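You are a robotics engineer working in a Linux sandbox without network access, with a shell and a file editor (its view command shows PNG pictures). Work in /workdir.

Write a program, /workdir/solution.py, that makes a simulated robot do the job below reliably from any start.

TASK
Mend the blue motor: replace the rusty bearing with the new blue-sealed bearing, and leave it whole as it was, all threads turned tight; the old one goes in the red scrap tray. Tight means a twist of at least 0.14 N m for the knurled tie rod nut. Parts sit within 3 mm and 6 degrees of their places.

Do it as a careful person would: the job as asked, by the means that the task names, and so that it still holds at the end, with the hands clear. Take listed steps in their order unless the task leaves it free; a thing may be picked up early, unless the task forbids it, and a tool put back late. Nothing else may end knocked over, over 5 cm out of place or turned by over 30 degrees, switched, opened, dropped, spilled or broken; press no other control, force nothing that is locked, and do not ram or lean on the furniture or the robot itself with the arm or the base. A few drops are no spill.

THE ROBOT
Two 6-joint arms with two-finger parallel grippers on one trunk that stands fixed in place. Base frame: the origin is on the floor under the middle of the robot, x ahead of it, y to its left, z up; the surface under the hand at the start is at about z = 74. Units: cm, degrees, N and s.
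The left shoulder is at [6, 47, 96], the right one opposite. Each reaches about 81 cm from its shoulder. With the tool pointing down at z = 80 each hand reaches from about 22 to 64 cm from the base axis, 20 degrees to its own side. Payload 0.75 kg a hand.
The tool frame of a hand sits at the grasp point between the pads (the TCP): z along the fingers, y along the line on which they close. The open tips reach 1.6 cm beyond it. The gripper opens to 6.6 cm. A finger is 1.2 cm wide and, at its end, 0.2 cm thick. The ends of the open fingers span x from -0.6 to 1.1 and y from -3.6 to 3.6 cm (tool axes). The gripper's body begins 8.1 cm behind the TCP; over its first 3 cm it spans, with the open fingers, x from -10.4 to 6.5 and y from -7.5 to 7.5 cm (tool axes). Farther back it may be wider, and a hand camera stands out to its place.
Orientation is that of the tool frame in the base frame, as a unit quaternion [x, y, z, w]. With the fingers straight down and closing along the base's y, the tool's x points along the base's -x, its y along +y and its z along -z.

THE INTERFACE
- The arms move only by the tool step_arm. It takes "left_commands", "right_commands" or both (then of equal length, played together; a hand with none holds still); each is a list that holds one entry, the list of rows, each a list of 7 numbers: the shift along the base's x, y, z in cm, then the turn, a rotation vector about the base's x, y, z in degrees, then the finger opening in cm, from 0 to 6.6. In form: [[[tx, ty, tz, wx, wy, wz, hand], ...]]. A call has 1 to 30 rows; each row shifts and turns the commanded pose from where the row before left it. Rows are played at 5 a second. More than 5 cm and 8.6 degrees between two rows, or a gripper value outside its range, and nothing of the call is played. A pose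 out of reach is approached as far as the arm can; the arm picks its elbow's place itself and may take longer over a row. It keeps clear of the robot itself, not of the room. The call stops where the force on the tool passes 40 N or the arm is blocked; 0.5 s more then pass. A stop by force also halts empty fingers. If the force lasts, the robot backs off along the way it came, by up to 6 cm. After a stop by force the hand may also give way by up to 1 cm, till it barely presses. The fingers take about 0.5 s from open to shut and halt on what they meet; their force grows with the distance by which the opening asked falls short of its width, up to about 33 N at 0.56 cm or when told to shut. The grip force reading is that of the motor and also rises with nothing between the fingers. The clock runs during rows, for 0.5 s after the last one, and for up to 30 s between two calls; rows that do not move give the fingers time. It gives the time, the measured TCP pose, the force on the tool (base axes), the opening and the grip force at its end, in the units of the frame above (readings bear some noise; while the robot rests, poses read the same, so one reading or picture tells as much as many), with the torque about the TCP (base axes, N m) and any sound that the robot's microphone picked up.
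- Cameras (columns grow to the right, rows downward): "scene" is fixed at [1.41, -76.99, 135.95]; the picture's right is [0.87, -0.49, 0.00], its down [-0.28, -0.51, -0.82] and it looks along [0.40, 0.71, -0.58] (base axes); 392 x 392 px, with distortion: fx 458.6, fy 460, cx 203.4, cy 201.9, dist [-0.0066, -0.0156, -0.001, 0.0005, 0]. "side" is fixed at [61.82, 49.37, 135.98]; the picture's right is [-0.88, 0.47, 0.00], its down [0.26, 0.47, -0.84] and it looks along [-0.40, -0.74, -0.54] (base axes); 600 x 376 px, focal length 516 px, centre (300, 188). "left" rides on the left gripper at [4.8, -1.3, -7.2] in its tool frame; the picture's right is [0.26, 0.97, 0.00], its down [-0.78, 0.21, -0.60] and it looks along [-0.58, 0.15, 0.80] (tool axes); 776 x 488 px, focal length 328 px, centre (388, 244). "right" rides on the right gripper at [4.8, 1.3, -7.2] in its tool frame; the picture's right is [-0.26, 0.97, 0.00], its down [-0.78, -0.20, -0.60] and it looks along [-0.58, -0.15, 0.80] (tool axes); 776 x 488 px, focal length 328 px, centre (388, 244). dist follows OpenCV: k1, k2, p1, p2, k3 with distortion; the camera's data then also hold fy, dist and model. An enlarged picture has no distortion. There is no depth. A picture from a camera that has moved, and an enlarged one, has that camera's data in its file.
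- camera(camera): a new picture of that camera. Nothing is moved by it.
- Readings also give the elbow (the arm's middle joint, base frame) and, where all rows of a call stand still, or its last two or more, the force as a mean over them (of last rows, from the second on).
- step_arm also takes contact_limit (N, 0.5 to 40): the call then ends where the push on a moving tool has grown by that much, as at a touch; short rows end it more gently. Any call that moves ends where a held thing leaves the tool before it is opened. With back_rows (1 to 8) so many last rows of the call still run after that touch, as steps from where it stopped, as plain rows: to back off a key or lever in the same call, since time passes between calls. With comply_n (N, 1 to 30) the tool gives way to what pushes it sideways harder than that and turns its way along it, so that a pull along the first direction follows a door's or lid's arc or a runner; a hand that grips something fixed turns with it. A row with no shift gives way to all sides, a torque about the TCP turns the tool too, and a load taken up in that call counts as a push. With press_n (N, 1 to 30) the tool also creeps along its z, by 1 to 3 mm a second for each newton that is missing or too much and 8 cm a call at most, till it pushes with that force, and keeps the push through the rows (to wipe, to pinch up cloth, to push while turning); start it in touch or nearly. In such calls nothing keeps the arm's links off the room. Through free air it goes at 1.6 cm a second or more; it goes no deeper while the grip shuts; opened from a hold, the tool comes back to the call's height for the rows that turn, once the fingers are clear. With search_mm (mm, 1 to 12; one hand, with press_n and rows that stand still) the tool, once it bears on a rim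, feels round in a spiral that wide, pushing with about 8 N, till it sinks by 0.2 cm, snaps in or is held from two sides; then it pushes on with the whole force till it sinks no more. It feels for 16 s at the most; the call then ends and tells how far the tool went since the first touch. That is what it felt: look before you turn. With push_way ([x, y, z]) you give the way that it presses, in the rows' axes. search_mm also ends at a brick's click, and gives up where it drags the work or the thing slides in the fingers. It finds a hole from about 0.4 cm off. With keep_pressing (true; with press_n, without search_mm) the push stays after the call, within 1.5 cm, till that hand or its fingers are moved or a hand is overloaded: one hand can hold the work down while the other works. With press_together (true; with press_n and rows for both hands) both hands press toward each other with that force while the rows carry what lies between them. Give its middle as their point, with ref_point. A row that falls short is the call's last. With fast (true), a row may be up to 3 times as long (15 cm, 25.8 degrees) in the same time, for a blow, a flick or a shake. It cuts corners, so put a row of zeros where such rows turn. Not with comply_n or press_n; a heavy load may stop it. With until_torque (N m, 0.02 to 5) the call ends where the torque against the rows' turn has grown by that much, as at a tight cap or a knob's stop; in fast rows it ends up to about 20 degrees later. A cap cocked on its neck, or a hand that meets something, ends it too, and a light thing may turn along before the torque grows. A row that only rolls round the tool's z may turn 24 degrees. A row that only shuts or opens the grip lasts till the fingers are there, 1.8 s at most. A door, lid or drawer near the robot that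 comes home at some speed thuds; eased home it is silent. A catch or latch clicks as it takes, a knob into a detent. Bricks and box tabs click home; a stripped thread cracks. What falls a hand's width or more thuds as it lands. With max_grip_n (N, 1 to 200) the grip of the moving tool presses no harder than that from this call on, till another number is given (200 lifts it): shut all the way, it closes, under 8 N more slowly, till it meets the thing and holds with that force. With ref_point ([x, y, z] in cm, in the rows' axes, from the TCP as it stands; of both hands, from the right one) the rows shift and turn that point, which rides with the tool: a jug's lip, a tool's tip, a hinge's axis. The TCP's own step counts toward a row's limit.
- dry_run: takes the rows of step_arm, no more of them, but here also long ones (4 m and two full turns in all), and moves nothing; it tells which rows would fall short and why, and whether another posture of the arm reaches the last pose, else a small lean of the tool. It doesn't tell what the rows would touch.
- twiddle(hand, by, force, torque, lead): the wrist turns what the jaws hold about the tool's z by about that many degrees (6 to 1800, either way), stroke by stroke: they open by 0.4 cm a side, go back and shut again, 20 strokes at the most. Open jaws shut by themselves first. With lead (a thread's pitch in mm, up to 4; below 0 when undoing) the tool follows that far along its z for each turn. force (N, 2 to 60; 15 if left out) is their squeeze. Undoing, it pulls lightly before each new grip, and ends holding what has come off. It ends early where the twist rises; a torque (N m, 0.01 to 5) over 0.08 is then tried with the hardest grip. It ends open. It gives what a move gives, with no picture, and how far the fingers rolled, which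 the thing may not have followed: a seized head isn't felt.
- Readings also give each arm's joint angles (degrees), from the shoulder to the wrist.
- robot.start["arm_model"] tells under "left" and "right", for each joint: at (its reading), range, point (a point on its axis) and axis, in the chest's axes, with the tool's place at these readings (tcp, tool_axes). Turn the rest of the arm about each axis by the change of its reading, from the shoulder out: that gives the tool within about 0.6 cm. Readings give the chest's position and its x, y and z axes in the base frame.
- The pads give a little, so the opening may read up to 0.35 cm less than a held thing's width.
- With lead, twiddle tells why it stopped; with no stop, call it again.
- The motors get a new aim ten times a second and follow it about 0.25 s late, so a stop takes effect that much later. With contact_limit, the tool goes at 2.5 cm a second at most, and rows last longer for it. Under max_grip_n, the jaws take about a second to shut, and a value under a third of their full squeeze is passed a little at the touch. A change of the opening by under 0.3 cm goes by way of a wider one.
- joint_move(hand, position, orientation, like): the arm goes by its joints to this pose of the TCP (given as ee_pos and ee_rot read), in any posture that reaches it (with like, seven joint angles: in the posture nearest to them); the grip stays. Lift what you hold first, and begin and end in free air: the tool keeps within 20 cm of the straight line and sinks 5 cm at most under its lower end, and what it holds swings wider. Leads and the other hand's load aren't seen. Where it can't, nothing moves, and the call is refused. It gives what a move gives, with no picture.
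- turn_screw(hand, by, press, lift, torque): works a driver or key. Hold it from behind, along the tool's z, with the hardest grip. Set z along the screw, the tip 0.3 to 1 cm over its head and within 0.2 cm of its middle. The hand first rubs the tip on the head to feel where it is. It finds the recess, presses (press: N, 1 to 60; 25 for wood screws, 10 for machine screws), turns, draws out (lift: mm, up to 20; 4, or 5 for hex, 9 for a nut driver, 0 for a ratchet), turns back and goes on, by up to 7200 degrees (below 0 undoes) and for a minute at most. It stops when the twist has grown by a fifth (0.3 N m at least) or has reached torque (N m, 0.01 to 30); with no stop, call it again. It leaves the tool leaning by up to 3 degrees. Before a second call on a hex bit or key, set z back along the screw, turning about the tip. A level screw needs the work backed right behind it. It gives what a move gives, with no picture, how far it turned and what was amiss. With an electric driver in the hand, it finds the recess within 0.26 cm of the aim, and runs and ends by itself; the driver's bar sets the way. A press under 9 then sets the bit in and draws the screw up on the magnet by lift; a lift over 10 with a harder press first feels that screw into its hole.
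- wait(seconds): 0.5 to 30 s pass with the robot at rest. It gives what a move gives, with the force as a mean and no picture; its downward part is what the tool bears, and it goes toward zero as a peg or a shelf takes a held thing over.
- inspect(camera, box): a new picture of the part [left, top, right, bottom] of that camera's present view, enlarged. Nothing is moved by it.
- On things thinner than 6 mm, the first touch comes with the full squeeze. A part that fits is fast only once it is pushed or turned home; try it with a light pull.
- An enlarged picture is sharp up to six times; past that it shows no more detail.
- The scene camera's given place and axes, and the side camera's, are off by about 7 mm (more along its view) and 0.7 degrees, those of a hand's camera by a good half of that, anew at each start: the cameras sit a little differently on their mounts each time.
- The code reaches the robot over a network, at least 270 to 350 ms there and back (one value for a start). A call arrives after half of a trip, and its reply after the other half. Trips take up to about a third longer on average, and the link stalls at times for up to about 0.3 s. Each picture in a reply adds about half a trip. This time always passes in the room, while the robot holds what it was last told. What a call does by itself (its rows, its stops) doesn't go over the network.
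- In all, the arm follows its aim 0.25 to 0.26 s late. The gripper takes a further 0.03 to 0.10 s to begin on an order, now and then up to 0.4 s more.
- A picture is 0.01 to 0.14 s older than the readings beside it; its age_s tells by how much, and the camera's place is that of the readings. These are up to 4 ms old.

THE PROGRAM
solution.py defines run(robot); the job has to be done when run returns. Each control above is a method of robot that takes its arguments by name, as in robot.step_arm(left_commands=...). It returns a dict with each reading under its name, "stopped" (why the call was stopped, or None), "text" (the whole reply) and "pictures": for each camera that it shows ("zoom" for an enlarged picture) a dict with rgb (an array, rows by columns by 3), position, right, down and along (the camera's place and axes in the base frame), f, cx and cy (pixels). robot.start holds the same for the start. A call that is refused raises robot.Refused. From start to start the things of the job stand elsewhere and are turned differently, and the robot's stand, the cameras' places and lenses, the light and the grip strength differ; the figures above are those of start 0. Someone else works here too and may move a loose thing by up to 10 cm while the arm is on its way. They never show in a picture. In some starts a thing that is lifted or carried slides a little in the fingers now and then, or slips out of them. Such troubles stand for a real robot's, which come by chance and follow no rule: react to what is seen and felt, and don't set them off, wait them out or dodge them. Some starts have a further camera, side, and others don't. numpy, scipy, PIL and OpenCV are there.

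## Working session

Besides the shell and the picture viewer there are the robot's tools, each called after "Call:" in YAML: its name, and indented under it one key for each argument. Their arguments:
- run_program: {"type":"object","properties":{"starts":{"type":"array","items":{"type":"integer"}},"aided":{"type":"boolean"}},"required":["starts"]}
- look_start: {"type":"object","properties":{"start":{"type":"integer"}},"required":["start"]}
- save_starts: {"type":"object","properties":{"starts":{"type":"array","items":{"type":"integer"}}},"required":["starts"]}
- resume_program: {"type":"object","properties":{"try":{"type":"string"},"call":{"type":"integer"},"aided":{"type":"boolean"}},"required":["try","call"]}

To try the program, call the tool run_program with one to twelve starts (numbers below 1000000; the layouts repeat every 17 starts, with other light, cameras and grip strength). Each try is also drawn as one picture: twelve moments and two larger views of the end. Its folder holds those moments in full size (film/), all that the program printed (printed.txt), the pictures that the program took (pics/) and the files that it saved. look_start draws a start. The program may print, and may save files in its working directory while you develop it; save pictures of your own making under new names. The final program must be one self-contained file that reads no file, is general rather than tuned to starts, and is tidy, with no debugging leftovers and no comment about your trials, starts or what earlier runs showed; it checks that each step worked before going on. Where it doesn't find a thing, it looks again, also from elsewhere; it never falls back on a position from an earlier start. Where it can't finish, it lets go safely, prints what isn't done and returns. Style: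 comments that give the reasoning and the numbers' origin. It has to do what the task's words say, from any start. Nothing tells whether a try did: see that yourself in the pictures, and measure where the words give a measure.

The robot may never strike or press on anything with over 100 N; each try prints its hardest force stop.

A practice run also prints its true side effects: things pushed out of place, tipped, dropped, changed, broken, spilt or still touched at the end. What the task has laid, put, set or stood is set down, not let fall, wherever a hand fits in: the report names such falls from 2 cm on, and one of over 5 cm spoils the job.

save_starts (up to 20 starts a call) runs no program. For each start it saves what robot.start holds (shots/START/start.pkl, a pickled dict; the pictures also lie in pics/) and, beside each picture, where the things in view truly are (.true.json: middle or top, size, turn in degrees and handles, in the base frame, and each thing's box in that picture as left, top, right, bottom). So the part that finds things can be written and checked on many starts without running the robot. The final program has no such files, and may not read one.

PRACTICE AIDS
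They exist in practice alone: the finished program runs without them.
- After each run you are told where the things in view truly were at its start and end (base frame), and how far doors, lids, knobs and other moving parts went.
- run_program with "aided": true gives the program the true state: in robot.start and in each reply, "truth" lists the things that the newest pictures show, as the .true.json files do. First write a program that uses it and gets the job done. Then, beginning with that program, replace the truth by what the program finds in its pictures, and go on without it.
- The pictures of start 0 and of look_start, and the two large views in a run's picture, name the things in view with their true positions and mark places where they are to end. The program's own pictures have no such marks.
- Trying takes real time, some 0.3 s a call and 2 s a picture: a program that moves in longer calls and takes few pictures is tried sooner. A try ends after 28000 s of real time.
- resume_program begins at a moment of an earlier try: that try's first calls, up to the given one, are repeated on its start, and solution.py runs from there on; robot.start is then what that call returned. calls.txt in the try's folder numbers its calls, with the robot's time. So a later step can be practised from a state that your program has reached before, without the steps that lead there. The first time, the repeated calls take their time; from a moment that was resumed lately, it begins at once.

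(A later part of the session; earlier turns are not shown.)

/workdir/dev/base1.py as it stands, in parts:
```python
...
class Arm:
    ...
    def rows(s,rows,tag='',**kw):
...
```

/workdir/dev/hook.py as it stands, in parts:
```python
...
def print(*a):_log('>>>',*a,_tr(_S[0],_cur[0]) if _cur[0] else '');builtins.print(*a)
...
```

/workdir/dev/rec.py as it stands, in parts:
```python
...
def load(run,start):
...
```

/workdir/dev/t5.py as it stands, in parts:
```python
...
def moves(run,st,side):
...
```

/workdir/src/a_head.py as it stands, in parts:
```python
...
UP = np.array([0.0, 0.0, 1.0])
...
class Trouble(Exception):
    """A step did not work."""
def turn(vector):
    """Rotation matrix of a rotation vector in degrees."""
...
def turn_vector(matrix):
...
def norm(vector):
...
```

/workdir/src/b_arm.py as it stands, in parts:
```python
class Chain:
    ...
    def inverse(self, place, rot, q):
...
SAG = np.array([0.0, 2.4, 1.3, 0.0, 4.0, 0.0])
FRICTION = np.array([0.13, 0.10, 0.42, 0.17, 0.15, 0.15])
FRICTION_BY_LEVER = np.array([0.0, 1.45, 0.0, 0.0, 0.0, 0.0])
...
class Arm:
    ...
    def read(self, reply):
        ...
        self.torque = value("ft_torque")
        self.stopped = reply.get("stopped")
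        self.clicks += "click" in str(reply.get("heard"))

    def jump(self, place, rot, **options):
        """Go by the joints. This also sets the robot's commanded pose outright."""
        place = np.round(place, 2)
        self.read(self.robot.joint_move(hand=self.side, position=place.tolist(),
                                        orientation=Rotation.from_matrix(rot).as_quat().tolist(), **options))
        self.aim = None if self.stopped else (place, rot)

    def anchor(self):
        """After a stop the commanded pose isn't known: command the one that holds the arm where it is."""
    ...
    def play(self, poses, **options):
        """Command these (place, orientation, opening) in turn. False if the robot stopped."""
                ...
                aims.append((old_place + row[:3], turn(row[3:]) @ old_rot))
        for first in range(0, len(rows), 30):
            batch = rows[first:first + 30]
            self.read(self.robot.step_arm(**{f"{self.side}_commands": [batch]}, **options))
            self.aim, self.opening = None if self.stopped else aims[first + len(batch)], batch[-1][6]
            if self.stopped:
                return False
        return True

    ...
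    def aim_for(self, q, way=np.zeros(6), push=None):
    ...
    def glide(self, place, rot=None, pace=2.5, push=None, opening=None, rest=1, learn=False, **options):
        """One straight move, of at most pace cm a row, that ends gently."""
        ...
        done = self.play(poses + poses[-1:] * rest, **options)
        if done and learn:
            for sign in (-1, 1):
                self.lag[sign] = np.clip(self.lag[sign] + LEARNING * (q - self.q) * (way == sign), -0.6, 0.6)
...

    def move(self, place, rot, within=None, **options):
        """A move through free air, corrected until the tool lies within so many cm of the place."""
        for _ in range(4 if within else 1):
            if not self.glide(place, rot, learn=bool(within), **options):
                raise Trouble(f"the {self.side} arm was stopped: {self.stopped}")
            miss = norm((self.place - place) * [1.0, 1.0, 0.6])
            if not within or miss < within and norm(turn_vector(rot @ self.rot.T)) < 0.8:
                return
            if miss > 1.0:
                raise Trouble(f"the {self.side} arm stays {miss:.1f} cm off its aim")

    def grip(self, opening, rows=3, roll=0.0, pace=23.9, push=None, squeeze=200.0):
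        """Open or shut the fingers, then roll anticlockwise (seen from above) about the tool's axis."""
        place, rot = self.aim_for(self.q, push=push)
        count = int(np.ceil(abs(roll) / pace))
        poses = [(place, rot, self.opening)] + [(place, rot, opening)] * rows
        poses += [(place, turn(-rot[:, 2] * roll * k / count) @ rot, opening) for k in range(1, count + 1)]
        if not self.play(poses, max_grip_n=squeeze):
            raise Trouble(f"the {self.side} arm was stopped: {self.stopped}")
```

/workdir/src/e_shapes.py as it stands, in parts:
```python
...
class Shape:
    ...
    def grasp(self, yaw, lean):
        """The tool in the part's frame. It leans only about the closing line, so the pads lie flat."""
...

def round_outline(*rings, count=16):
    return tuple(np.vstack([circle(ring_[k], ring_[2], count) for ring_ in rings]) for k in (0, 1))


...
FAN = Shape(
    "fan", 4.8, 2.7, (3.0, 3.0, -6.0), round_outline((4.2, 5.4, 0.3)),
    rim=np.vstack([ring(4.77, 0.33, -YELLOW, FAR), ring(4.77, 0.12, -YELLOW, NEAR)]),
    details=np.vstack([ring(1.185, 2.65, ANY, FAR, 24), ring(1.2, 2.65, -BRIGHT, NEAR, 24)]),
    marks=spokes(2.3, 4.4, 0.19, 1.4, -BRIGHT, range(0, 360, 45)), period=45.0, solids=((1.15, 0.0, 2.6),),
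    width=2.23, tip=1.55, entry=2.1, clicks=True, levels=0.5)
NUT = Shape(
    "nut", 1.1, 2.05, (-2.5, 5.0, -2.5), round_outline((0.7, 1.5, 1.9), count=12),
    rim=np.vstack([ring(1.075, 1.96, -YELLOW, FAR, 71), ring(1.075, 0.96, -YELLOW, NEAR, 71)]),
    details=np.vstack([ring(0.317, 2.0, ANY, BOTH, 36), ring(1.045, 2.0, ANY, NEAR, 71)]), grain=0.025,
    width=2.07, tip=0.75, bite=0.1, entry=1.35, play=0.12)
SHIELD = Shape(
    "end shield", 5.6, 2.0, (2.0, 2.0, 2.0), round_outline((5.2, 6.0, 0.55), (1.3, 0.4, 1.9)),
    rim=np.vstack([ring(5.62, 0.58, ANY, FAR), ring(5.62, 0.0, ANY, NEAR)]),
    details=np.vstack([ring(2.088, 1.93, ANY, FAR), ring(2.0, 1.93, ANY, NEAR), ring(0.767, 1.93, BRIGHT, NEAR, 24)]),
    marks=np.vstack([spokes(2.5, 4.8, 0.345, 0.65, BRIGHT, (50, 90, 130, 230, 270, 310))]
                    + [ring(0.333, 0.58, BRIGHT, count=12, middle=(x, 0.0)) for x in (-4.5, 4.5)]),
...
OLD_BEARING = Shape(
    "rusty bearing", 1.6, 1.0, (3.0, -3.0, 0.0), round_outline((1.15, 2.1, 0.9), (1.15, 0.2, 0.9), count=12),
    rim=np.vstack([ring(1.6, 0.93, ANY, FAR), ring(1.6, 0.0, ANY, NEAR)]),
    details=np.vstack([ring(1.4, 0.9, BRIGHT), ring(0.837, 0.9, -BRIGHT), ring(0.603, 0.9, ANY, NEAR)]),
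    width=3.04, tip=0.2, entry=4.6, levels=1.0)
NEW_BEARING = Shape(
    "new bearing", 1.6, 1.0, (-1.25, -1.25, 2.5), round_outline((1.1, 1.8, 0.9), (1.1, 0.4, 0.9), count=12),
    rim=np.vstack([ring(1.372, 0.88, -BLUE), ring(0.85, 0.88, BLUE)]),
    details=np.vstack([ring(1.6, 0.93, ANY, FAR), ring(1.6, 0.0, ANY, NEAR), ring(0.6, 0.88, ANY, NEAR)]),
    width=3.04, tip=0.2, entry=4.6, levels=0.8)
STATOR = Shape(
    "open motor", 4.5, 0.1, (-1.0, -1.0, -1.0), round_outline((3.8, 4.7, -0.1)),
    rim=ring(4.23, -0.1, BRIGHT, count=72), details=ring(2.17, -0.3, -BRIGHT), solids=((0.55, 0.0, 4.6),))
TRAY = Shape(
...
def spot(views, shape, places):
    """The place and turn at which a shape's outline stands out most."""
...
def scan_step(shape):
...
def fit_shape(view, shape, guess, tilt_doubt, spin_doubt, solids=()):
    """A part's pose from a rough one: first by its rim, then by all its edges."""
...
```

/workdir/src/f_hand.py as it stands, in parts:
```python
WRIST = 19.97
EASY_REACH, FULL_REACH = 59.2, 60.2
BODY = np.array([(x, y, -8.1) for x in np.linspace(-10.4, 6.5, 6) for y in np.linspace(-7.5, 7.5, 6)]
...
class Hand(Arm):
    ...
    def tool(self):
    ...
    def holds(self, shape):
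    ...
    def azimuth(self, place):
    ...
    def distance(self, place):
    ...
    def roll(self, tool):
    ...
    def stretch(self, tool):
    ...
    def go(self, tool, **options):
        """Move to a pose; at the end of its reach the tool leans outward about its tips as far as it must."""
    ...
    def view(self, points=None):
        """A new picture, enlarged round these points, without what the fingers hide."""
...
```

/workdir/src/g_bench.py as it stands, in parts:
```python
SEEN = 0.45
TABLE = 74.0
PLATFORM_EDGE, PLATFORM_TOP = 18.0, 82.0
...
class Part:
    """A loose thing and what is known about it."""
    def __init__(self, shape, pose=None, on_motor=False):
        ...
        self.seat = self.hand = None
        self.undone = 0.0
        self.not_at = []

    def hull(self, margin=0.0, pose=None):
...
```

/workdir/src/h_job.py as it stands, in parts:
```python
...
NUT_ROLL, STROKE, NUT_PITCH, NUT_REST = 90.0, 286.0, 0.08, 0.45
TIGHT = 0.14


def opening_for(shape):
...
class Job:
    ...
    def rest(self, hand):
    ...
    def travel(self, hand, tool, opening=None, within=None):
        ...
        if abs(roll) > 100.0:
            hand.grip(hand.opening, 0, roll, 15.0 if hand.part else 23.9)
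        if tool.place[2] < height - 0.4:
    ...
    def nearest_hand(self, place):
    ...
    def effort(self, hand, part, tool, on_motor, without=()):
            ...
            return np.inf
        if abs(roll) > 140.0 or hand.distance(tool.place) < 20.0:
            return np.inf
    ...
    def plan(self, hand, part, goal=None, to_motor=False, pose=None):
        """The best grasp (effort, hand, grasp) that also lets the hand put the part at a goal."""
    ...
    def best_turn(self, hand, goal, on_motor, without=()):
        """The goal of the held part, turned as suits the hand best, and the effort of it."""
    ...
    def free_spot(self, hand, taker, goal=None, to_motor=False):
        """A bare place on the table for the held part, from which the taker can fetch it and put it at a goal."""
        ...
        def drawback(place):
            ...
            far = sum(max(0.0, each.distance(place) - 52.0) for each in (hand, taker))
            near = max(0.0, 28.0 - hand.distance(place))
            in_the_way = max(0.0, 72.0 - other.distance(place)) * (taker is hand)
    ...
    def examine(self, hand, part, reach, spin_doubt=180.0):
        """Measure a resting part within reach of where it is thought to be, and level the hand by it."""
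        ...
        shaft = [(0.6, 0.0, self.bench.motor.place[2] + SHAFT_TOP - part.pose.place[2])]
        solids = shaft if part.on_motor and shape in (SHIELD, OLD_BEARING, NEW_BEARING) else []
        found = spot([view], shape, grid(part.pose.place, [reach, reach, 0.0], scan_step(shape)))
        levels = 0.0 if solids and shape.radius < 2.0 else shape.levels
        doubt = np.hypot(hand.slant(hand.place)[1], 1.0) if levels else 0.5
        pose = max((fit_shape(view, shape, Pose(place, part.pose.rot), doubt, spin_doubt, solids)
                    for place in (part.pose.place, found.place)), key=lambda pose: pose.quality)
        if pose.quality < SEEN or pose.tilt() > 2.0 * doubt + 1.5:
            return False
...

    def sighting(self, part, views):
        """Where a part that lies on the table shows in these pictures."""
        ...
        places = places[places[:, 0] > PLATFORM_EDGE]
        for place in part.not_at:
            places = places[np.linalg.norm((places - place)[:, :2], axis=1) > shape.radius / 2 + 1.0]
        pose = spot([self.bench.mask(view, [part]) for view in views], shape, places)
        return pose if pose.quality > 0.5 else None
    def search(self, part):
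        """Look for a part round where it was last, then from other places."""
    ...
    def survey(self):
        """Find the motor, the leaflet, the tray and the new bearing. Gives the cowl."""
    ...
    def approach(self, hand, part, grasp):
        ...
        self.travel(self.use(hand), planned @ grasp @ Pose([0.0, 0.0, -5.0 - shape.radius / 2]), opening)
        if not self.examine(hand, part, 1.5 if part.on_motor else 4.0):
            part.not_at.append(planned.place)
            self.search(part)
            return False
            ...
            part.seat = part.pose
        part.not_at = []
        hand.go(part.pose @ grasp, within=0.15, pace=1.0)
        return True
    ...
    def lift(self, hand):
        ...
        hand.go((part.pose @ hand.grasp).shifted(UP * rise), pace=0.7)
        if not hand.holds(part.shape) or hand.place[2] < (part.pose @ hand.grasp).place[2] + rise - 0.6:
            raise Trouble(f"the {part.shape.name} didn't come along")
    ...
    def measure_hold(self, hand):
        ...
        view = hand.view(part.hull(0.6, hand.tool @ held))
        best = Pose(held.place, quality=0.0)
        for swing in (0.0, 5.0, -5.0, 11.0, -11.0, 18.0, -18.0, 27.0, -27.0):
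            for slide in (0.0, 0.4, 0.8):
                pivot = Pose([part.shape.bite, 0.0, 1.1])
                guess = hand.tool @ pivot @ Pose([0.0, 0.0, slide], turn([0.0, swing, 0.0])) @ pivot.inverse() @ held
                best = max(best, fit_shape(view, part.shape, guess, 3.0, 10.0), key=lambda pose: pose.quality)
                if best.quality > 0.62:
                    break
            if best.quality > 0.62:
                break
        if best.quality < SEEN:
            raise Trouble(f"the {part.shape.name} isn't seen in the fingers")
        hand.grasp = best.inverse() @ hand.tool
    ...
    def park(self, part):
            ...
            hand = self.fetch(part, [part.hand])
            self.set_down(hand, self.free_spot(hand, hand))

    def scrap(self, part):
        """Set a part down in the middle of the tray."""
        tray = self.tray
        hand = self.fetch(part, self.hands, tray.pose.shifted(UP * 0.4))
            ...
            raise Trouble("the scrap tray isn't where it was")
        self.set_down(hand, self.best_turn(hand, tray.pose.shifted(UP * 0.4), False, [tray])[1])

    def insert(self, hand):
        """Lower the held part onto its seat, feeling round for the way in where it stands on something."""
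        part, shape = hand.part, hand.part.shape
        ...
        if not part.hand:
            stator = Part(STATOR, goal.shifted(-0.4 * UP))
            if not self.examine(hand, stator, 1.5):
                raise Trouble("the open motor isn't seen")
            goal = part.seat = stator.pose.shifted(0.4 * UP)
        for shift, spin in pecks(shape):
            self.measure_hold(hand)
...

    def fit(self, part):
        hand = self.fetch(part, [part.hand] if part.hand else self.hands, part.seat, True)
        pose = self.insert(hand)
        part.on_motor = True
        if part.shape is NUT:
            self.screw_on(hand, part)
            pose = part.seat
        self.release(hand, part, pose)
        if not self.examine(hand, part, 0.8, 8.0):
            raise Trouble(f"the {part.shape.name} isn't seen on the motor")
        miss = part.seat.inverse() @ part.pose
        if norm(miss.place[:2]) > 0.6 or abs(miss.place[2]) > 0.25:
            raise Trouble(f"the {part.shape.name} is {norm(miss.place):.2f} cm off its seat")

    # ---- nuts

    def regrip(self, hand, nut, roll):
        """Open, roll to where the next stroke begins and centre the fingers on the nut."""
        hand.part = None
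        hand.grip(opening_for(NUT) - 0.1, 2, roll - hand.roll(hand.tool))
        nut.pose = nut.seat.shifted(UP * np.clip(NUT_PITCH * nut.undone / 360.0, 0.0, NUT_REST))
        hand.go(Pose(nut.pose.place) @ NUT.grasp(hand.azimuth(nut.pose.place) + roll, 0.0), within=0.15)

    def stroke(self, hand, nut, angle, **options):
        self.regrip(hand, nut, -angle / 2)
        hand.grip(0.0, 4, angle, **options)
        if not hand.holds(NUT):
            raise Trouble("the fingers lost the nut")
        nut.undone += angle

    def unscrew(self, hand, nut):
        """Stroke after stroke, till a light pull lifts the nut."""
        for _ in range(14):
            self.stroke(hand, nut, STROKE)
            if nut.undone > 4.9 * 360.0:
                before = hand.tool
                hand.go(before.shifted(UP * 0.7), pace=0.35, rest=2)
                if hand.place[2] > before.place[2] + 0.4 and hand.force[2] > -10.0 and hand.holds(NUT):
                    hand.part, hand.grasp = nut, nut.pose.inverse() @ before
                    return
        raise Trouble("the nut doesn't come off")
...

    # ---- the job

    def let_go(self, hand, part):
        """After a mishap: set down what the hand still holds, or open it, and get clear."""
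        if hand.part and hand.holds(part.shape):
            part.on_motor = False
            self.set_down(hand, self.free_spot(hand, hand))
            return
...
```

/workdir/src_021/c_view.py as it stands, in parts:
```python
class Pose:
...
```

```bash
cd /workdir && rm -rf src_022 && cp -r src src_022 && python3 - <<'E'
import re
def sub(f,a,b,n=1):
    s=open(f).read();assert s.count(a)>=1,(f,a);open(f,'w').write(s.replace(a,b) if n==0 else s.replace(a,b,n))
B='src/b_arm.py'
sub(B,'''        self.stopped = reply.get("stopped")
''','''        self.stopped = reply.get("stopped")
        if self.stopped or any(name.startswith(f"{self.side} hand out of reach") for name in reply):
            self.aim = None
''')
sub(B,'''        place = np.round(place, 2)
        self.read(self.robot.joint_move(hand=self.side, position=place.tolist(),
                                        orientation=Rotation.from_matrix(rot).as_quat().tolist(), **options))
        self.aim = None if self.stopped else (place, rot)
''','''        self.aim = (np.round(place, 2), rot)
        self.read(self.robot.joint_move(hand=self.side, position=self.aim[0].tolist(),
                                        orientation=Rotation.from_matrix(rot).as_quat().tolist(), **options))
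''')
sub(B,'''        for first in range(0, len(rows), 30):
            batch = rows[first:first + 30]
            self.read(self.robot.step_arm(**{f"{self.side}_commands": [batch]}, **options))
            self.aim, self.opening = None if self.stopped else aims[first + len(batch)], batch[-1][6]
            if self.stopped:
''','''        self.aim = aims[-1]
        for first in range(0, len(rows), 30):
            batch = rows[first:first + 30]
            self.read(self.robot.step_arm(**{f"{self.side}_commands": [batch]}, **options))
            self.opening = batch[-1][6]
            if self.stopped:
''')
sub(B,'''        if done and learn:
''','''        if done and learn and self.aim and norm(place - self.place) < 1.0:
''')
sub(B,'''        for _ in range(4 if within else 1):
            if not self.glide(place, rot, learn=bool(within), **options):
                raise Trouble(f"the {self.side} arm was stopped: {self.stopped}")
            miss = norm((self.place - place) * [1.0, 1.0, 0.6])
            if not within or miss < within and norm(turn_vector(rot @ self.rot.T)) < 0.8:
                return
            if miss > 1.0:
                raise Trouble(f"the {self.side} arm stays {miss:.1f} cm off its aim")
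''','''        far_off = 0
        for _ in range(5 if within else 1):
            if not self.glide(place, rot, learn=bool(within), **options):
                raise Trouble(f"the {self.side} arm was stopped: {self.stopped}")
            miss = norm((self.place - place) * [1.0, 1.0, 0.6])
            if not within or miss < within and norm(turn_vector(rot @ self.rot.T)) < 0.8:
                return
            if miss > 1.0:
                self.aim, far_off = None, far_off + 1
            if far_off > 1:
                raise Trouble(f"the {self.side} arm stays {miss:.1f} cm off its aim")
''')
sub(B,'''FRICTION = np.array([0.13, 0.10, 0.42, 0.17, 0.15, 0.15])''','''FRICTION = np.array([0.14, 0.10, 0.38, 0.12, 0.10, 0.15])''')
s=open(B).read()
s=s[:s.index('    def grip(')]+'''    def grip(self, opening, rows=3, roll=0.0, pace=23.9, push=None, squeeze=200.0):
        """Open or shut the fingers where the hand stands, then roll."""
        pose = self.aim_for(self.q, push=push)
        self.spin(roll, pace, pose, [(*pose, self.opening)] + [(*pose, opening)] * rows, max_grip_n=squeeze)

    def spin(self, roll, pace=23.9, pose=None, before=(), **options):
        """Roll anticlockwise (seen from above) about the commanded tool axis, so that only the last joint moves."""
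        place, rot = pose or self.aim or self.anchor()
        opening, count = before[-1][2] if before else self.opening, int(np.ceil(abs(roll) / pace))
        poses = [(place, turn(-rot[:, 2] * roll * k / count) @ rot, opening) for k in range(1, count + 1)]
        if not self.play([*before, *poses], **options):
            raise Trouble(f"the {self.side} arm was stopped: {self.stopped}")
'''
open(B,'w').write(s)

E_='src/e_shapes.py'
sub(E_,'''    "open motor", 4.5, 0.1, (-1.0, -1.0, -1.0), round_outline((3.8, 4.7, -0.1)),
    rim=ring(4.23, -0.1, BRIGHT, count=72), details=ring(2.17, -0.3, -BRIGHT), solids=((0.55, 0.0, 4.6),))''',
'''    "open motor", 4.5, 0.1, (3.0, -3.0, 0.0), round_outline((3.5, 4.8, -0.6), (3.0, 1.85, -0.8)),
    rim=ring(4.23, -0.5, BRIGHT, count=72), details=ring(2.17, -0.7, -BRIGHT), solids=((0.55, -0.4, 4.2),))''')
open(E_,'a').write('''

def best_fit(poses):
    """The best of these fits; they are made in turn till one is clearly right."""
    best = Pose(np.zeros(3), quality=-1.0)
    for pose in poses:
        best = max(best, pose, key=lambda each: each.quality)
        if best.quality > SURE:
            break
    return best
''')
sub(E_,'''def round_outline(''','''SEEN, SURE = 0.5, 0.63


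def round_outline(''')
sub('src/g_bench.py','SEEN = 0.45\n','')
sub('src/g_bench.py','''        self.undone = 0.0
''','''        self.undone, self.started = 0.0, False
''')
sub('src/f_hand.py','EASY_REACH, FULL_REACH = 59.2, 60.2','LEAST_REACH, EASY_REACH, FULL_REACH = 27.5, 58.8, 60.2')

H='src/h_job.py'
sub(H,'''TIGHT = 0.14
''','''THREAD = 2150.0
TIGHT, WRIST_FRICTION = 0.14, 0.04
''')
sub(H,'''        if abs(roll) > 140.0 or hand.distance(tool.place) < 20.0:''','''        if abs(roll) > 140.0 or hand.stretch(tool) < LEAST_REACH:''')
sub(H,'near = max(0.0, 28.0 - hand.distance(place))','near = max(0.0, 31.0 - hand.distance(place))')
sub(H,'''        found = spot([view], shape, grid(part.pose.place, [reach, reach, 0.0], scan_step(shape)))
''','''        found = spot([view], shape, grid(part.pose.place, [reach, reach, 0.0], scan_step(shape))).place
        ray = (found - view.place) / norm(found - view.place)
        places = [part.pose.place, found, found + 0.8 * ray, found - 0.8 * ray, *found + circle(0.45, 0.0, 4)]
''')
sub(H,'''        pose = max((fit_shape(view, shape, Pose(place, part.pose.rot), doubt, spin_doubt, solids)
                    for place in (part.pose.place, found.place)), key=lambda pose: pose.quality)
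''','''        pose = best_fit(fit_shape(view, shape, Pose(place, part.pose.rot), doubt, spin_doubt, solids) for place in places)
''')
sub(H,'''        if not self.examine(hand, part, 1.5 if part.on_motor else 4.0):
            part.not_at.append(planned.place)
''','''        if part.on_motor and shape in BEARINGS:
            part.pose = self.bearing_seat(hand, planned)
        if not self.examine(hand, part, 4.0 if not part.on_motor else 0.3 if shape in BEARINGS else 1.5):
''')
sub(H,'''        part.not_at = []
''','')
sub(H,'''        for place in part.not_at:
            places = places[np.linalg.norm((places - place)[:, :2], axis=1) > shape.radius / 2 + 1.0]
''','')
sub('src/g_bench.py','''        self.not_at = []
''','')
sub(H,'''    def sighting(self, part, views):''','''    def bearing_seat(self, hand, guess):
        """The bearing's place on the shaft, from the ring of copper windings round it."""
        stator = Part(STATOR, guess)
        if not self.examine(hand, stator, 2.5):
            raise Trouble("the open motor isn't seen")
        return stator.pose

    def sighting(self, part, views):''')
sub(H,'''            stator = Part(STATOR, goal.shifted(-0.4 * UP))
            if not self.examine(hand, stator, 1.5):
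                raise Trouble("the open motor isn't seen")
            goal = part.seat = stator.pose.shifted(0.4 * UP)
''','''            goal = part.seat = self.bearing_seat(hand, goal)
''')
sub(H,'shape in (SHIELD, OLD_BEARING, NEW_BEARING)','shape in (SHIELD, *BEARINGS)')
sub(E_,'STATOR = Shape(','BEARINGS = (OLD_BEARING, NEW_BEARING)\nSTATOR = Shape(')
sub(H,'''        if not hand.holds(part.shape) or hand.place[2] < (part.pose @ hand.grasp).place[2] + rise - 0.6:''','''        if hand.place[2] < (part.pose @ hand.grasp).place[2] + rise - 1.2:''')
s=open(H).read()
a=s.index('        best = Pose(held.place, quality=0.0)\n');b=s.index('        if best.quality < SEEN:\n            raise Trouble(f"the {part.shape.name} isn\'t seen in the fingers")')
s=s[:a]+'''        pivot = Pose([part.shape.bite, 0.0, 1.1])
        guesses = (hand.tool @ pivot @ Pose([0.0, 0.0, slide], turn([0.0, swing, 0.0])) @ pivot.inverse() @ held
                   for swing in (0.0, 5.0, -5.0, 11.0, -11.0, 18.0, -18.0, 27.0, -27.0) for slide in (0.0, 0.4, 0.8))
        best = best_fit(fit_shape(view, part.shape, guess, 3.0, 10.0) for guess in guesses)
'''+s[b:]
a=s.index('    def fit(self, part):');b=s.index('    # ---- the job')
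s=s[:a]+'''    def fit(self, part):
        if part.started:
            hand = part.hand
            if not self.approach(hand, part, self.plan(hand, part)[2]):
                raise Trouble("the nut isn't on its rod")
        else:
            hand = self.fetch(part, [part.hand] if part.hand else self.hands, part.seat, True)
            part.pose, part.on_motor = self.insert(hand), True
        if part.shape is NUT:
            self.screw_on(hand, part)
        self.release(hand, part, part.pose)
        if not self.examine(hand, part, 0.8, 8.0):
            raise Trouble(f"the {part.shape.name} isn't seen on the motor")
        miss = part.seat.inverse() @ part.pose
        if norm(miss.place[:2]) > 0.6 or abs(miss.place[2]) > 0.3:
            raise Trouble(f"the {part.shape.name} is {norm(miss.place):.2f} cm off its seat")

    # ---- nuts

    def stroke(self, hand, nut, way, angle, **options):
        """Open, roll back, centre the fingers on the nut, shut, and turn it anticlockwise (way 1) or clockwise."""
        hand.part, roll = None, -way * STROKE / 2
        hand.grip(opening_for(NUT) - 0.1, 2, roll - hand.roll(hand.tool))
        nut.pose = nut.seat.shifted(UP * np.clip(NUT_PITCH * nut.undone / 360.0, 0.0, NUT_REST))
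        hand.go(Pose(nut.pose.place) @ NUT.grasp(hand.azimuth(nut.pose.place) + roll, 0.0), within=0.15)
        nut.undone += min(0.0, way * angle)
        hand.grip(0.0, 4, way * angle, **options)
        if not hand.holds(NUT):
            raise Trouble("the fingers lost the nut")
        nut.undone += max(0.0, way * angle)

    def unscrew(self, hand, nut):
        """Turn the nut off the whole thread and keep hold of it."""
        self.stroke(hand, nut, 1, STROKE)
        while nut.undone < THREAD + 100.0:
            self.stroke(hand, nut, 1, STROKE)
        hand.part, hand.grasp = nut, Pose(nut.pose.place).inverse() @ hand.tool
        nut.pose = Pose(nut.pose.place)

    def screw_on(self, hand, nut):
        """Long strokes while the seat is sure to be far, then short steps till the twist is there."""
        if not nut.started:
            nut.undone, nut.started = THREAD, True
        while nut.undone > STROKE + 100.0:
            self.stroke(hand, nut, -1, STROKE, push=-6.0 * UP * (nut.undone > THREAD - 2 * STROKE), squeeze=12.0)
        seated = False
        for _ in range(9):
            self.stroke(hand, nut, -1, 0.0)
            for _ in range(11):
                hand.spin(-14.0 if seated else -23.9)
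                nut.undone = max(0.0, nut.undone - 23.9)
                if hand.torque[2] > TIGHT - 0.02:
                    break
            if seated and hand.torque[2] >= TIGHT + WRIST_FRICTION and hand.holds(NUT):
                return
            seated = hand.torque[2] > TIGHT - 0.02
        nut.started = False
        raise Trouble("the nut doesn't get tight")

'''+s[b:]
s=s.replace('''        if hand.part and hand.holds(part.shape):
            part.on_motor = False
''','''        if hand.part and hand.holds(part.shape) and not part.on_motor:
''')
s=s.replace("hand.grip(hand.opening, 0, roll, 15.0 if hand.part else 23.9)","hand.grip(hand.opening, 0, roll, 15.0 if hand.part else 23.9)")
s=s.replace('''            self.set_down(hand, self.free_spot(hand, hand))

    def scrap''','''            self.set_down(hand, self.free_spot(hand, hand))
            if not self.examine(hand, part, 1.5, 20.0):
                self.search(part)

    def scrap''')
s=s.replace('''        self.set_down(hand, self.best_turn(hand, tray.pose.shifted(UP * 0.4), False, [tray])[1])
''','''        self.set_down(hand, self.best_turn(hand, tray.pose.shifted(UP * 0.4), False, [tray])[1])
        if not self.examine(hand, part, 1.0):
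            print("the bearing isn't seen in the tray")
''')
open(H,'w').write(s)
E
cat >> dev/hook.py <<'E'
_MODE=open('/workdir/dev/mode.txt').read().split()
if len(_MODE):exec(compile(open('/workdir/dev/'+_MODE[0]+'.py').read(),_MODE[0],'exec'))
E
cat > dev/short.py <<'E'
def _work(self):
    bench=self.bench
    cowl=self.survey();cowl.hand=self.worker
    self.persist(self.park,cowl)
    bench.motor=Pose(cowl.seat.place-UP*9.6)
    fan=self.add(FAN,bench.motor.shifted(UP*12.9));fan.hand=self.worker
    self.persist(self.park,fan)
    shield=self.add(SHIELD,bench.motor.shifted(UP*10.0))
    self.look_at_shield(self.worker,shield)
    nuts=[self.add(NUT,shield.pose@Pose([x,0,.6])) for x in(-4.5,4.5)]
    nut=max(nuts,key=lambda nut:self.worker.distance(nut.pose.place))
    nut.hand=self.nearest_hand(nut.pose.place)
    if nut.hand is not self.worker:self.look_at_shield(nut.hand,shield)
    self.persist(self.park,nut)
    for part in(nut,fan,cowl):self.persist(self.fit,part)
    for hand in self.hands:self.rest(hand)
Job.work=_work
E
echo short > dev/mode.txt; python3 dev/build.py; grep -n "undone" src/h_job.py
```

```text
1289 lines
415:        nut.pose = nut.seat.shifted(UP * np.clip(NUT_PITCH * nut.undone / 360.0, 0.0, NUT_REST))
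417:        nut.undone += min(0.0, way * angle)
421:        nut.undone += max(0.0, way * angle)
426:        while nut.undone < THREAD + 100.0:
434:            nut.undone, nut.started = THREAD, True
435:        while nut.undone > STROKE + 100.0:
436:            self.stroke(hand, nut, -1, STROKE, push=-6.0 * UP * (nut.undone > THREAD - 2 * STROKE), squeeze=12.0)
442:                nut.undone = max(0.0, nut.undone - 23.9)
```

Call:
run_program:
  starts: [0,1,2,3,4,6,8,9,10,12,15,16]
  aided: true

```text
start 0: the program ran to its end; ended at 530 s after 244 calls; force stops 0; side effects: none; picture: runs/023_start0/film.png
truly, at the start (base frame, cm): blue-sealed bearing middle [46.6, -11.8, 74.5], turned -38.0 degrees; end shield middle [37.0, 0.0, 85.0], turned -90.0 degrees; cream fan middle [37.0, 0.0, 88.3], turned -90.0 degrees; blue fan cowl middle [37.0, 0.0, 87.5], turned -90.0 degrees; scrap top [32.5, -24.0, 74.4], turned 73.0 degrees; red scrap tray middle [32.5, -24.0, 75.5], turned 73.0 degrees; leaflet middle [64.3, -22.3, 87.3], turned -95.0 degrees
truly, at the end (base frame, cm): blue-sealed bearing middle [46.6, -11.8, 74.5], turned -38.0 degrees; end shield middle [37.0, 0.0, 85.0], turned -90.0 degrees; knurled tie rod nut middle [37.0, 4.5, 85.6], turned -90.0 degrees; knurled tie rod nut middle [37.0, -4.5, 85.6], turned -80.0 degrees; cream fan middle [37.0, 0.0, 88.3], turned -90.0 degrees; blue fan cowl middle [37.0, 0.0, 87.5], turned -90.0 degrees; scrap top [32.5, -24.0, 74.4], turned 73.0 degrees; red scrap tray middle [32.5, -24.0, 75.5], turned 73.0 degrees; leaflet middle [64.3, -22.3, 87.3], turned -95.0 degrees

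start 1: the program ran to its end; ended at 517 s after 249 calls; force stops 0; side effects: none; picture: runs/023_start1/film.png
truly, at the start (base frame, cm): blue-sealed bearing middle [41.8, -0.6, 74.5], turned 129.0 degrees; knurled tie rod nut middle [42.0, 19.5, 85.6], turned -90.0 degrees; knurled tie rod nut middle [42.0, 10.5, 85.6], turned -90.0 degrees; cream fan middle [42.0, 15.0, 88.3], turned -90.0 degrees; blue fan cowl middle [42.0, 15.0, 87.5], turned -90.0 degrees; scrap top [35.5, -13.6, 74.4], turned -121.0 degrees; red scrap tray middle [35.5, -13.6, 75.5], turned -121.0 degrees
truly, at the end (base frame, cm): blue-sealed bearing middle [41.8, -0.6, 74.5], turned 129.0 degrees; end shield middle [42.0, 15.0, 85.0], turned -90.0 degrees; knurled tie rod nut middle [42.0, 19.5, 85.6], turned -90.0 degrees; knurled tie rod nut middle [42.0, 10.5, 85.6], turned -62.0 degrees; cream fan middle [42.0, 15.0, 88.3], turned -90.0 degrees; blue fan cowl middle [42.0, 15.0, 87.5], turned -90.0 degrees; scrap top [35.5, -13.6, 74.4], turned -121.0 degrees; red scrap tray middle [35.5, -13.6, 75.5], turned -121.0 degrees

start 2: the program ran to its end; ended at 527 s after 252 calls; force stops 0; side effects: none; picture: runs/023_start2/film.png
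truly, at the start (base frame, cm): blue-sealed bearing middle [38.3, 0.1, 74.5], turned 3.0 degrees; end shield middle [37.0, 15.0, 85.0], turned -90.0 degrees; knurled tie rod nut middle [37.0, 19.5, 85.6], turned -90.0 degrees; knurled tie rod nut middle [37.0, 10.5, 85.6], turned -90.0 degrees; cream fan middle [37.0, 15.0, 88.3], turned -90.0 degrees; blue fan cowl middle [37.0, 15.0, 87.5], turned -90.0 degrees; scrap top [33.8, -16.3, 74.4], turned -65.0 degrees; red scrap tray middle [33.8, -16.3, 75.5], turned -65.0 degrees
truly, at the end (base frame, cm): blue-sealed bearing middle [38.3, 0.1, 74.5], turned 3.0 degrees; end shield middle [37.0, 15.0, 85.0], turned -90.0 degrees; knurled tie rod nut middle [37.0, 19.5, 85.6], turned -90.0 degrees; knurled tie rod nut middle [37.0, 10.5, 85.6], turned -46.0 degrees; cream fan middle [37.0, 15.0, 88.3], turned -90.0 degrees; blue fan cowl middle [37.0, 15.0, 87.5], turned -90.0 degrees; scrap top [33.8, -16.3, 74.4], turned -65.0 degrees; red scrap tray middle [33.8, -16.3, 75.5], turned -65.0 degrees
nut: the left arm was stopped: stopped in row 6 (left hand): the held thing left the tool; the commanded pose is now the measured one

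start 3: the program ran to its end; ended at 535 s after 256 calls; force stops 0; side effects: none; picture: runs/023_start3/film.png
truly, at the start (base frame, cm): blue-sealed bearing middle [28.6, -4.4, 74.5], turned -165.0 degrees; cream fan middle [42.0, 0.0, 88.3], turned -90.0 degrees; blue fan cowl middle [42.0, 0.0, 87.5], turned -90.0 degrees; scrap top [32.2, -21.1, 74.4], turned -104.0 degrees; red scrap tray middle [32.2, -21.1, 75.5], turned -104.0 degrees
truly, at the end (base frame, cm): blue-sealed bearing middle [28.6, -4.4, 74.5], turned -165.0 degrees; end shield middle [42.0, 0.0, 85.0], turned -90.0 degrees; knurled tie rod nut middle [42.0, 4.5, 85.6], turned -90.0 degrees; knurled tie rod nut middle [42.0, -4.5, 85.6], turned -64.0 degrees; cream fan middle [42.0, 0.0, 88.3], turned -90.0 degrees; blue fan cowl middle [42.0, 0.0, 87.5], turned -90.0 degrees; scrap top [32.2, -21.1, 74.4], turned -104.0 degrees; red scrap tray middle [32.2, -21.1, 75.5], turned -104.0 degrees

start 4: the program ran to its end; ended at 561 s after 273 calls; force stops 0; side effects: none; picture: runs/023_start4/film.png
truly, at the start (base frame, cm): blue-sealed bearing middle [36.7, -2.2, 74.5], turned -157.0 degrees; cream fan middle [47.0, 10.0, 88.3], turned -90.0 degrees; blue fan cowl middle [47.0, 10.0, 87.5], turned -90.0 degrees; scrap top [50.3, -20.9, 74.4], turned -116.0 degrees; red scrap tray middle [50.3, -20.9, 75.5], turned -116.0 degrees
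truly, at the end (base frame, cm): blue-sealed bearing middle [36.7, -2.2, 74.5], turned -157.0 degrees; end shield middle [47.0, 10.0, 85.0], turned -90.0 degrees; knurled tie rod nut middle [47.0, 14.5, 85.6], turned -90.0 degrees; knurled tie rod nut middle [47.0, 5.5, 85.6], turned -102.0 degrees; cream fan middle [47.0, 10.0, 88.3], turned -90.0 degrees; blue fan cowl middle [47.0, 10.0, 87.5], turned -90.0 degrees; scrap top [50.3, -20.9, 74.4], turned -116.0 degrees; red scrap tray middle [50.3, -20.9, 75.5], turned -116.0 degrees

start 6: the program ran to its end; ended at 542 s after 255 calls; force stops 0; side effects: none; picture: runs/023_start6/film.png
truly, at the start (base frame, cm): blue-sealed bearing middle [34.1, -11.3, 74.5], turned 104.0 degrees; knurled tie rod nut middle [42.0, 5.5, 85.6], turned -90.0 degrees; cream fan middle [42.0, 10.0, 88.3], turned -90.0 degrees; blue fan cowl middle [42.0, 10.0, 87.5], turned -90.0 degrees; scrap top [40.6, -24.7, 74.4], turned -94.0 degrees; red scrap tray middle [40.6, -24.7, 75.5], turned -94.0 degrees; leaflet middle [63.4, -10.4, 87.3], turned -87.0 degrees
truly, at the end (base frame, cm): blue-sealed bearing middle [34.1, -11.3, 74.5], turned 104.0 degrees; end shield middle [42.0, 10.0, 85.0], turned -90.0 degrees; knurled tie rod nut middle [42.0, 14.5, 85.6], turned -90.0 degrees; knurled tie rod nut middle [42.0, 5.5, 85.6], turned -48.0 degrees; cream fan middle [42.0, 10.0, 88.3], turned -90.0 degrees; blue fan cowl middle [42.0, 10.0, 87.5], turned -90.0 degrees; scrap top [40.6, -24.7, 74.4], turned -94.0 degrees; red scrap tray middle [40.6, -24.7, 75.5], turned -94.0 degrees

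start 8: the program ran to its end; ended at 537 s after 261 calls; force stops 0; side effects: none; picture: runs/023_start8/film.png
truly, at the start (base frame, cm): blue-sealed bearing middle [24.7, 2.3, 74.5], turned 5.0 degrees; end shield middle [37.0, 10.0, 85.0], turned -90.0 degrees; knurled tie rod nut middle [37.0, 5.5, 85.6], turned -90.0 degrees; cream fan middle [37.0, 10.0, 88.3], turned -90.0 degrees; blue fan cowl middle [37.0, 10.0, 87.5], turned -90.0 degrees; scrap top [33.6, -11.6, 74.4], turned 55.0 degrees; red scrap tray middle [33.6, -11.6, 75.5], turned 55.0 degrees; leaflet middle [62.5, -22.9, 87.3], turned -101.0 degrees
truly, at the end (base frame, cm): blue-sealed bearing middle [24.7, 2.3, 74.5], turned 5.0 degrees; end shield middle [37.0, 10.0, 85.0], turned -90.0 degrees; knurled tie rod nut middle [37.0, 14.5, 85.6], turned -90.0 degrees; knurled tie rod nut middle [37.0, 5.5, 85.6], turned -85.0 degrees; cream fan middle [37.0, 10.0, 88.3], turned -90.0 degrees; blue fan cowl middle [37.0, 10.0, 87.5], turned -90.0 degrees; scrap top [33.6, -11.6, 74.4], turned 55.0 degrees; red scrap tray middle [33.6, -11.6, 75.5], turned 55.0 degrees; leaflet middle [62.5, -22.9, 87.3], turned -101.0 degrees

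start 9: the program ran to its end; ended at 536 s after 258 calls; force stops 0; side effects: none; picture: runs/023_start9/film.png
truly, at the start (base frame, cm): blue-sealed bearing middle [43.5, -6.8, 74.5], turned 105.0 degrees; cream fan middle [47.0, 10.0, 88.3], turned -90.0 degrees; blue fan cowl middle [47.0, 10.0, 87.5], turned -90.0 degrees; scrap top [31.6, -17.0, 74.4], turned -102.0 degrees; red scrap tray middle [31.6, -17.0, 75.5], turned -102.0 degrees; red bus ring middle [35.0, 96.0, 76.8], turned -90.0 degrees; blue bus ring middle [51.0, 96.0, 76.8], turned -90.0 degrees
truly, at the end (base frame, cm): blue-sealed bearing middle [43.5, -6.8, 74.5], turned 105.0 degrees; end shield middle [47.0, 10.0, 85.0], turned -90.0 degrees; knurled tie rod nut middle [47.0, 14.5, 85.6], turned -90.0 degrees; knurled tie rod nut middle [47.0, 5.5, 85.6], turned -60.0 degrees; cream fan middle [47.0, 10.0, 88.3], turned -90.0 degrees; blue fan cowl middle [47.0, 10.0, 87.5], turned -90.0 degrees; scrap top [31.6, -17.0, 74.4], turned -102.0 degrees; red scrap tray middle [31.6, -17.0, 75.5], turned -102.0 degrees

start 10: the program ran to its end; ended at 534 s after 257 calls; force stops 0; side effects: none; picture: runs/023_start10/film.png
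truly, at the start (base frame, cm): blue-sealed bearing middle [29.2, 12.2, 74.5], turned -115.0 degrees; end shield middle [42.0, 5.0, 85.0], turned -90.0 degrees; knurled tie rod nut middle [42.0, 0.5, 85.6], turned -90.0 degrees; cream fan middle [42.0, 5.0, 88.3], turned -90.0 degrees; blue fan cowl middle [42.0, 5.0, 87.5], turned -90.0 degrees; scrap top [36.8, -26.5, 74.4], turned -123.0 degrees; red scrap tray middle [36.8, -26.5, 75.5], turned -123.0 degrees
truly, at the end (base frame, cm): blue-sealed bearing middle [29.2, 12.2, 74.5], turned -115.0 degrees; end shield middle [42.0, 5.0, 85.0], turned -90.0 degrees; knurled tie rod nut middle [42.0, 9.5, 85.6], turned -90.0 degrees; knurled tie rod nut middle [42.0, 0.5, 85.6], turned -41.0 degrees; cream fan middle [42.0, 5.0, 88.3], turned -90.0 degrees; blue fan cowl middle [42.0, 5.0, 87.5], turned -90.0 degrees; scrap top [36.8, -26.5, 74.4], turned -123.0 degrees; red scrap tray middle [36.8, -26.5, 75.5], turned -123.0 degrees

start 12: the program ran to its end; ended at 576 s after 290 calls; force stops 0; side effects: none; picture: runs/023_start12/film.png
truly, at the start (base frame, cm): blue-sealed bearing middle [57.5, 11.8, 74.5], turned 58.0 degrees; cream fan middle [42.0, 5.0, 88.3], turned -90.0 degrees; blue fan cowl middle [42.0, 5.0, 87.5], turned -90.0 degrees; scrap top [32.0, -25.2, 74.4], turned -99.0 degrees; red scrap tray middle [32.0, -25.2, 75.5], turned -99.0 degrees
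truly, at the end (base frame, cm): blue-sealed bearing middle [57.5, 11.8, 74.5], turned 58.0 degrees; end shield middle [42.0, 5.0, 85.0], turned -90.0 degrees; knurled tie rod nut middle [42.0, 9.5, 85.6], turned -90.0 degrees; cream fan middle [42.0, 5.0, 88.3], turned -90.0 degrees; blue fan cowl middle [42.0, 5.0, 87.5], turned -90.0 degrees; scrap top [32.0, -25.2, 74.4], turned -99.0 degrees; red scrap tray middle [32.0, -25.2, 75.5], turned -99.0 degrees
cowl: the left arm was stopped: stopped in row 2 (left hand): the held thing left the tool; the commanded pose is now the measured one

start 15: the program ran to its end; ended at 530 s after 248 calls; force stops 0; side effects: none; picture: runs/023_start15/film.png
truly, at the start (base frame, cm): blue-sealed bearing middle [27.5, -11.4, 74.5], turned 151.0 degrees; knurled tie rod nut middle [37.0, 9.5, 85.6], turned -90.0 degrees; cream fan middle [37.0, 5.0, 88.3], turned -90.0 degrees; blue fan cowl middle [37.0, 5.0, 87.5], turned -90.0 degrees; scrap top [38.7, -13.5, 74.4], turned 82.0 degrees; red scrap tray middle [38.7, -13.5, 75.5], turned 82.0 degrees
truly, at the end (base frame, cm): blue-sealed bearing middle [27.5, -11.4, 74.5], turned 151.0 degrees; end shield middle [37.0, 5.0, 85.0], turned -90.0 degrees; knurled tie rod nut middle [37.0, 9.5, 85.6], turned -90.0 degrees; knurled tie rod nut middle [37.0, 0.5, 85.6], turned -46.0 degrees; cream fan middle [37.0, 5.0, 88.3], turned -90.0 degrees; blue fan cowl middle [37.0, 5.0, 87.5], turned -90.0 degrees; scrap top [38.7, -13.5, 74.4], turned 82.0 degrees; red scrap tray middle [38.7, -13.5, 75.5], turned 82.0 degrees; leaflet middle [64.3, -27.1, 87.3], turned -73.0 degrees

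start 16: the program ran to its end; ended at 535 s after 264 calls; force stops 0; side effects: none; picture: runs/023_start16/film.png
truly, at the start (base frame, cm): blue-sealed bearing middle [41.0, -4.0, 74.5], turned 106.0 degrees; cream fan middle [47.0, 10.0, 88.3], turned -90.0 degrees; blue fan cowl middle [47.0, 10.0, 87.5], turned -90.0 degrees; scrap top [41.3, -16.7, 74.4], turned 167.0 degrees; red scrap tray middle [41.3, -16.7, 75.5], turned 167.0 degrees
truly, at the end (base frame, cm): blue-sealed bearing middle [41.0, -4.0, 74.5], turned 106.0 degrees; end shield middle [47.0, 10.0, 85.0], turned -90.0 degrees; knurled tie rod nut middle [47.0, 14.5, 85.6], turned -90.0 degrees; knurled tie rod nut middle [47.0, 5.5, 85.6], turned -68.0 degrees; cream fan middle [47.0, 10.0, 88.3], turned -90.0 degrees; blue fan cowl middle [47.0, 10.0, 87.5], turned -90.0 degrees; scrap top [41.3, -16.7, 74.4], turned 167.0 degrees; red scrap tray middle [41.3, -16.7, 75.5], turned 167.0 degrees
```

```bash
cd /workdir && python3 dev/brief.py 23 | cut -c1-200; cat > dev/tw.py <<'E'
import sys,glob,pickle,numpy as np
for d in sorted(glob.glob(f'/workdir/runs/{int(sys.argv[1]):03d}_start*')):
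    D=pickle.load(open(d+'/spy.pkl','rb'));out=[];g=0
    for c in D['calls']:
        if c['name']!='step_arm':continue
        side='left' if 'left_commands' in c['k'] else 'right';rows=c['k'][side+'_commands'][0]
        if len(rows)==1 and rows[0][5]<-10:out.append('%d'%round(100*c['r'][side+'_ft_torque'][2]));g=c['r'][side+'_gripper_force']
        elif out and out[-1]!='|':out.append('|')
    print(d[-7:],'g',g,' '.join(out))
E
python3 dev/tw.py 23
```

```text
== 023_start0 ['END t 530.1 calls 244 pics 34 cpu 22']
   [172 t401] fit [fan]         ! 198  ['heard: snap']
   [206 t463] fit [cowl]        ! 235  ['heard: snap']
== 023_start1 ['END t 516.7 calls 249 pics 33 cpu 22']
   [175 t393] fit [fan]         ! 199  ['heard: snap']
   [206 t445] fit [cowl]        ! 240  ['heard: snap']
== 023_start2 ['END t 527.2 calls 252 pics 35 cpu 20']
   [100 t236] fit [nut]         ! 109 stopped in row 6 (left hand): the held thing left the tool; the commanded pose is now the measured one []
   [100 t236] fit [nut]         >>> nut: the left arm was stopped: stopped in row 6 (left hand): the held thing left the tool; the commanded pose is now the measured one T[41.2, 43.1, 75.0] y-72.0 t0
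   [182 t406] fit [fan]         ! 206  ['heard: snap']
   [213 t461] fit [cowl]        ! 243  ['heard: snap']
== 023_start3 ['END t 534.9 calls 256 pics 34 cpu 23']
   [185 t410] fit [fan]         ! 211  ['heard: snap']
   [218 t469] fit [cowl]        ! 248  ['heard: snap']
== 023_start4 ['END t 560.5 calls 273 pics 33 cpu 21']
   [197 t428] fit [fan]         ! 222  ['heard: snap']
   [230 t485] fit [cowl]        ! 264  ['heard: snap']
== 023_start6 ['END t 541.6 calls 255 pics 35 cpu 26']
   [183 t417] fit [fan]         ! 207  ['heard: snap']
   [214 t471] fit [cowl]        ! 246  ['heard: snap']
== 023_start8 ['END t 536.6 calls 261 pics 33 cpu 20']
   [184 t407] fit [fan]         ! 210  ['heard: snap']
   [217 t463] fit [cowl]        ! 252  ['heard: snap']
== 023_start9 ['END t 536.2 calls 258 pics 37 cpu 22']
   [174 t391] fit [fan]         ! 210  ['heard: snap']
   [216 t464] fit [cowl]        ! 250  ['heard: snap']
== 023_start10 ['END t 533.4 calls 257 pics 33 cpu 22']
   [183 t406] fit [fan]         ! 207  ['heard: snap']
   [214 t458] fit [cowl]        ! 249  ['heard: snap']
== 023_start12 ['END t 576.3 calls 290 pics 39 cpu 23']
   [195 t419] fit [fan]         ! 223  ['heard: snap']
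   [229 t476] fit [cowl]        ! 249 stopped in row 2 (left hand): the held thing left the tool; the commanded pose is now the measured one []
   [229 t476] fit [cowl]        >>> cowl: the left arm was stopped: stopped in row 2 (left hand): the held thing left the tool; the commanded pose is now the measured one T[32.8, 27.6, 77.9] y-92.0 t0
   [252 t514] fit [cowl]        ! 280  ['heard: snap']
== 023_start15 ['END t 530.2 calls 248 pics 33 cpu 21']
   [174 t400] fit [fan]         ! 197  ['heard: snap']
   [204 t453] fit [cowl]        ! 239  ['heard: snap']
== 023_start16 ['END t 534.7 calls 264 pics 33 cpu 22']
   [189 t406] fit [fan]         ! 212  ['heard: snap']
   [219 t456] fit [cowl]        ! 256  ['heard: snap']
_start0 g 33.2 5 8 2 6 -2 3 2 5 26 | 37 |
_start1 g 33.2 1 0 -1 5 1 2 2 1 5 20 | 31 |
start10 g 32.7 2 7 2 3 3 -1 -1 5 3 16 | 29 |
start12 g 32.6 7 1 2 6 2 4 -2 -1 12 24 | 29 |
start15 g 29.6 1 0 5 1 1 4 1 6 18 | 24 |
start16 g 25.8 0 4 1 3 1 -1 2 2 -1 10 26 | 9 22 |
_start2 g 33.1 0 2 3 1 -2 -2 0 0 1 10 33 | 10 29 |
_start3 g 32.5 3 3 5 1 3 7 -1 5 13 | 23 |
_start4 g 26.6 -1 3 4 2 2 3 1 -2 11 35 | 11 25 |
_start6 g 27.1 3 3 3 1 3 2 4 11 11 25 | 10 26 |
_start8 g 24.6 4 7 3 5 8 0 6 2 5 25 | 17 | 11 26 |
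_start9 g 25.2 9 4 5 2 3 4 2 8 20 | 27 |
```

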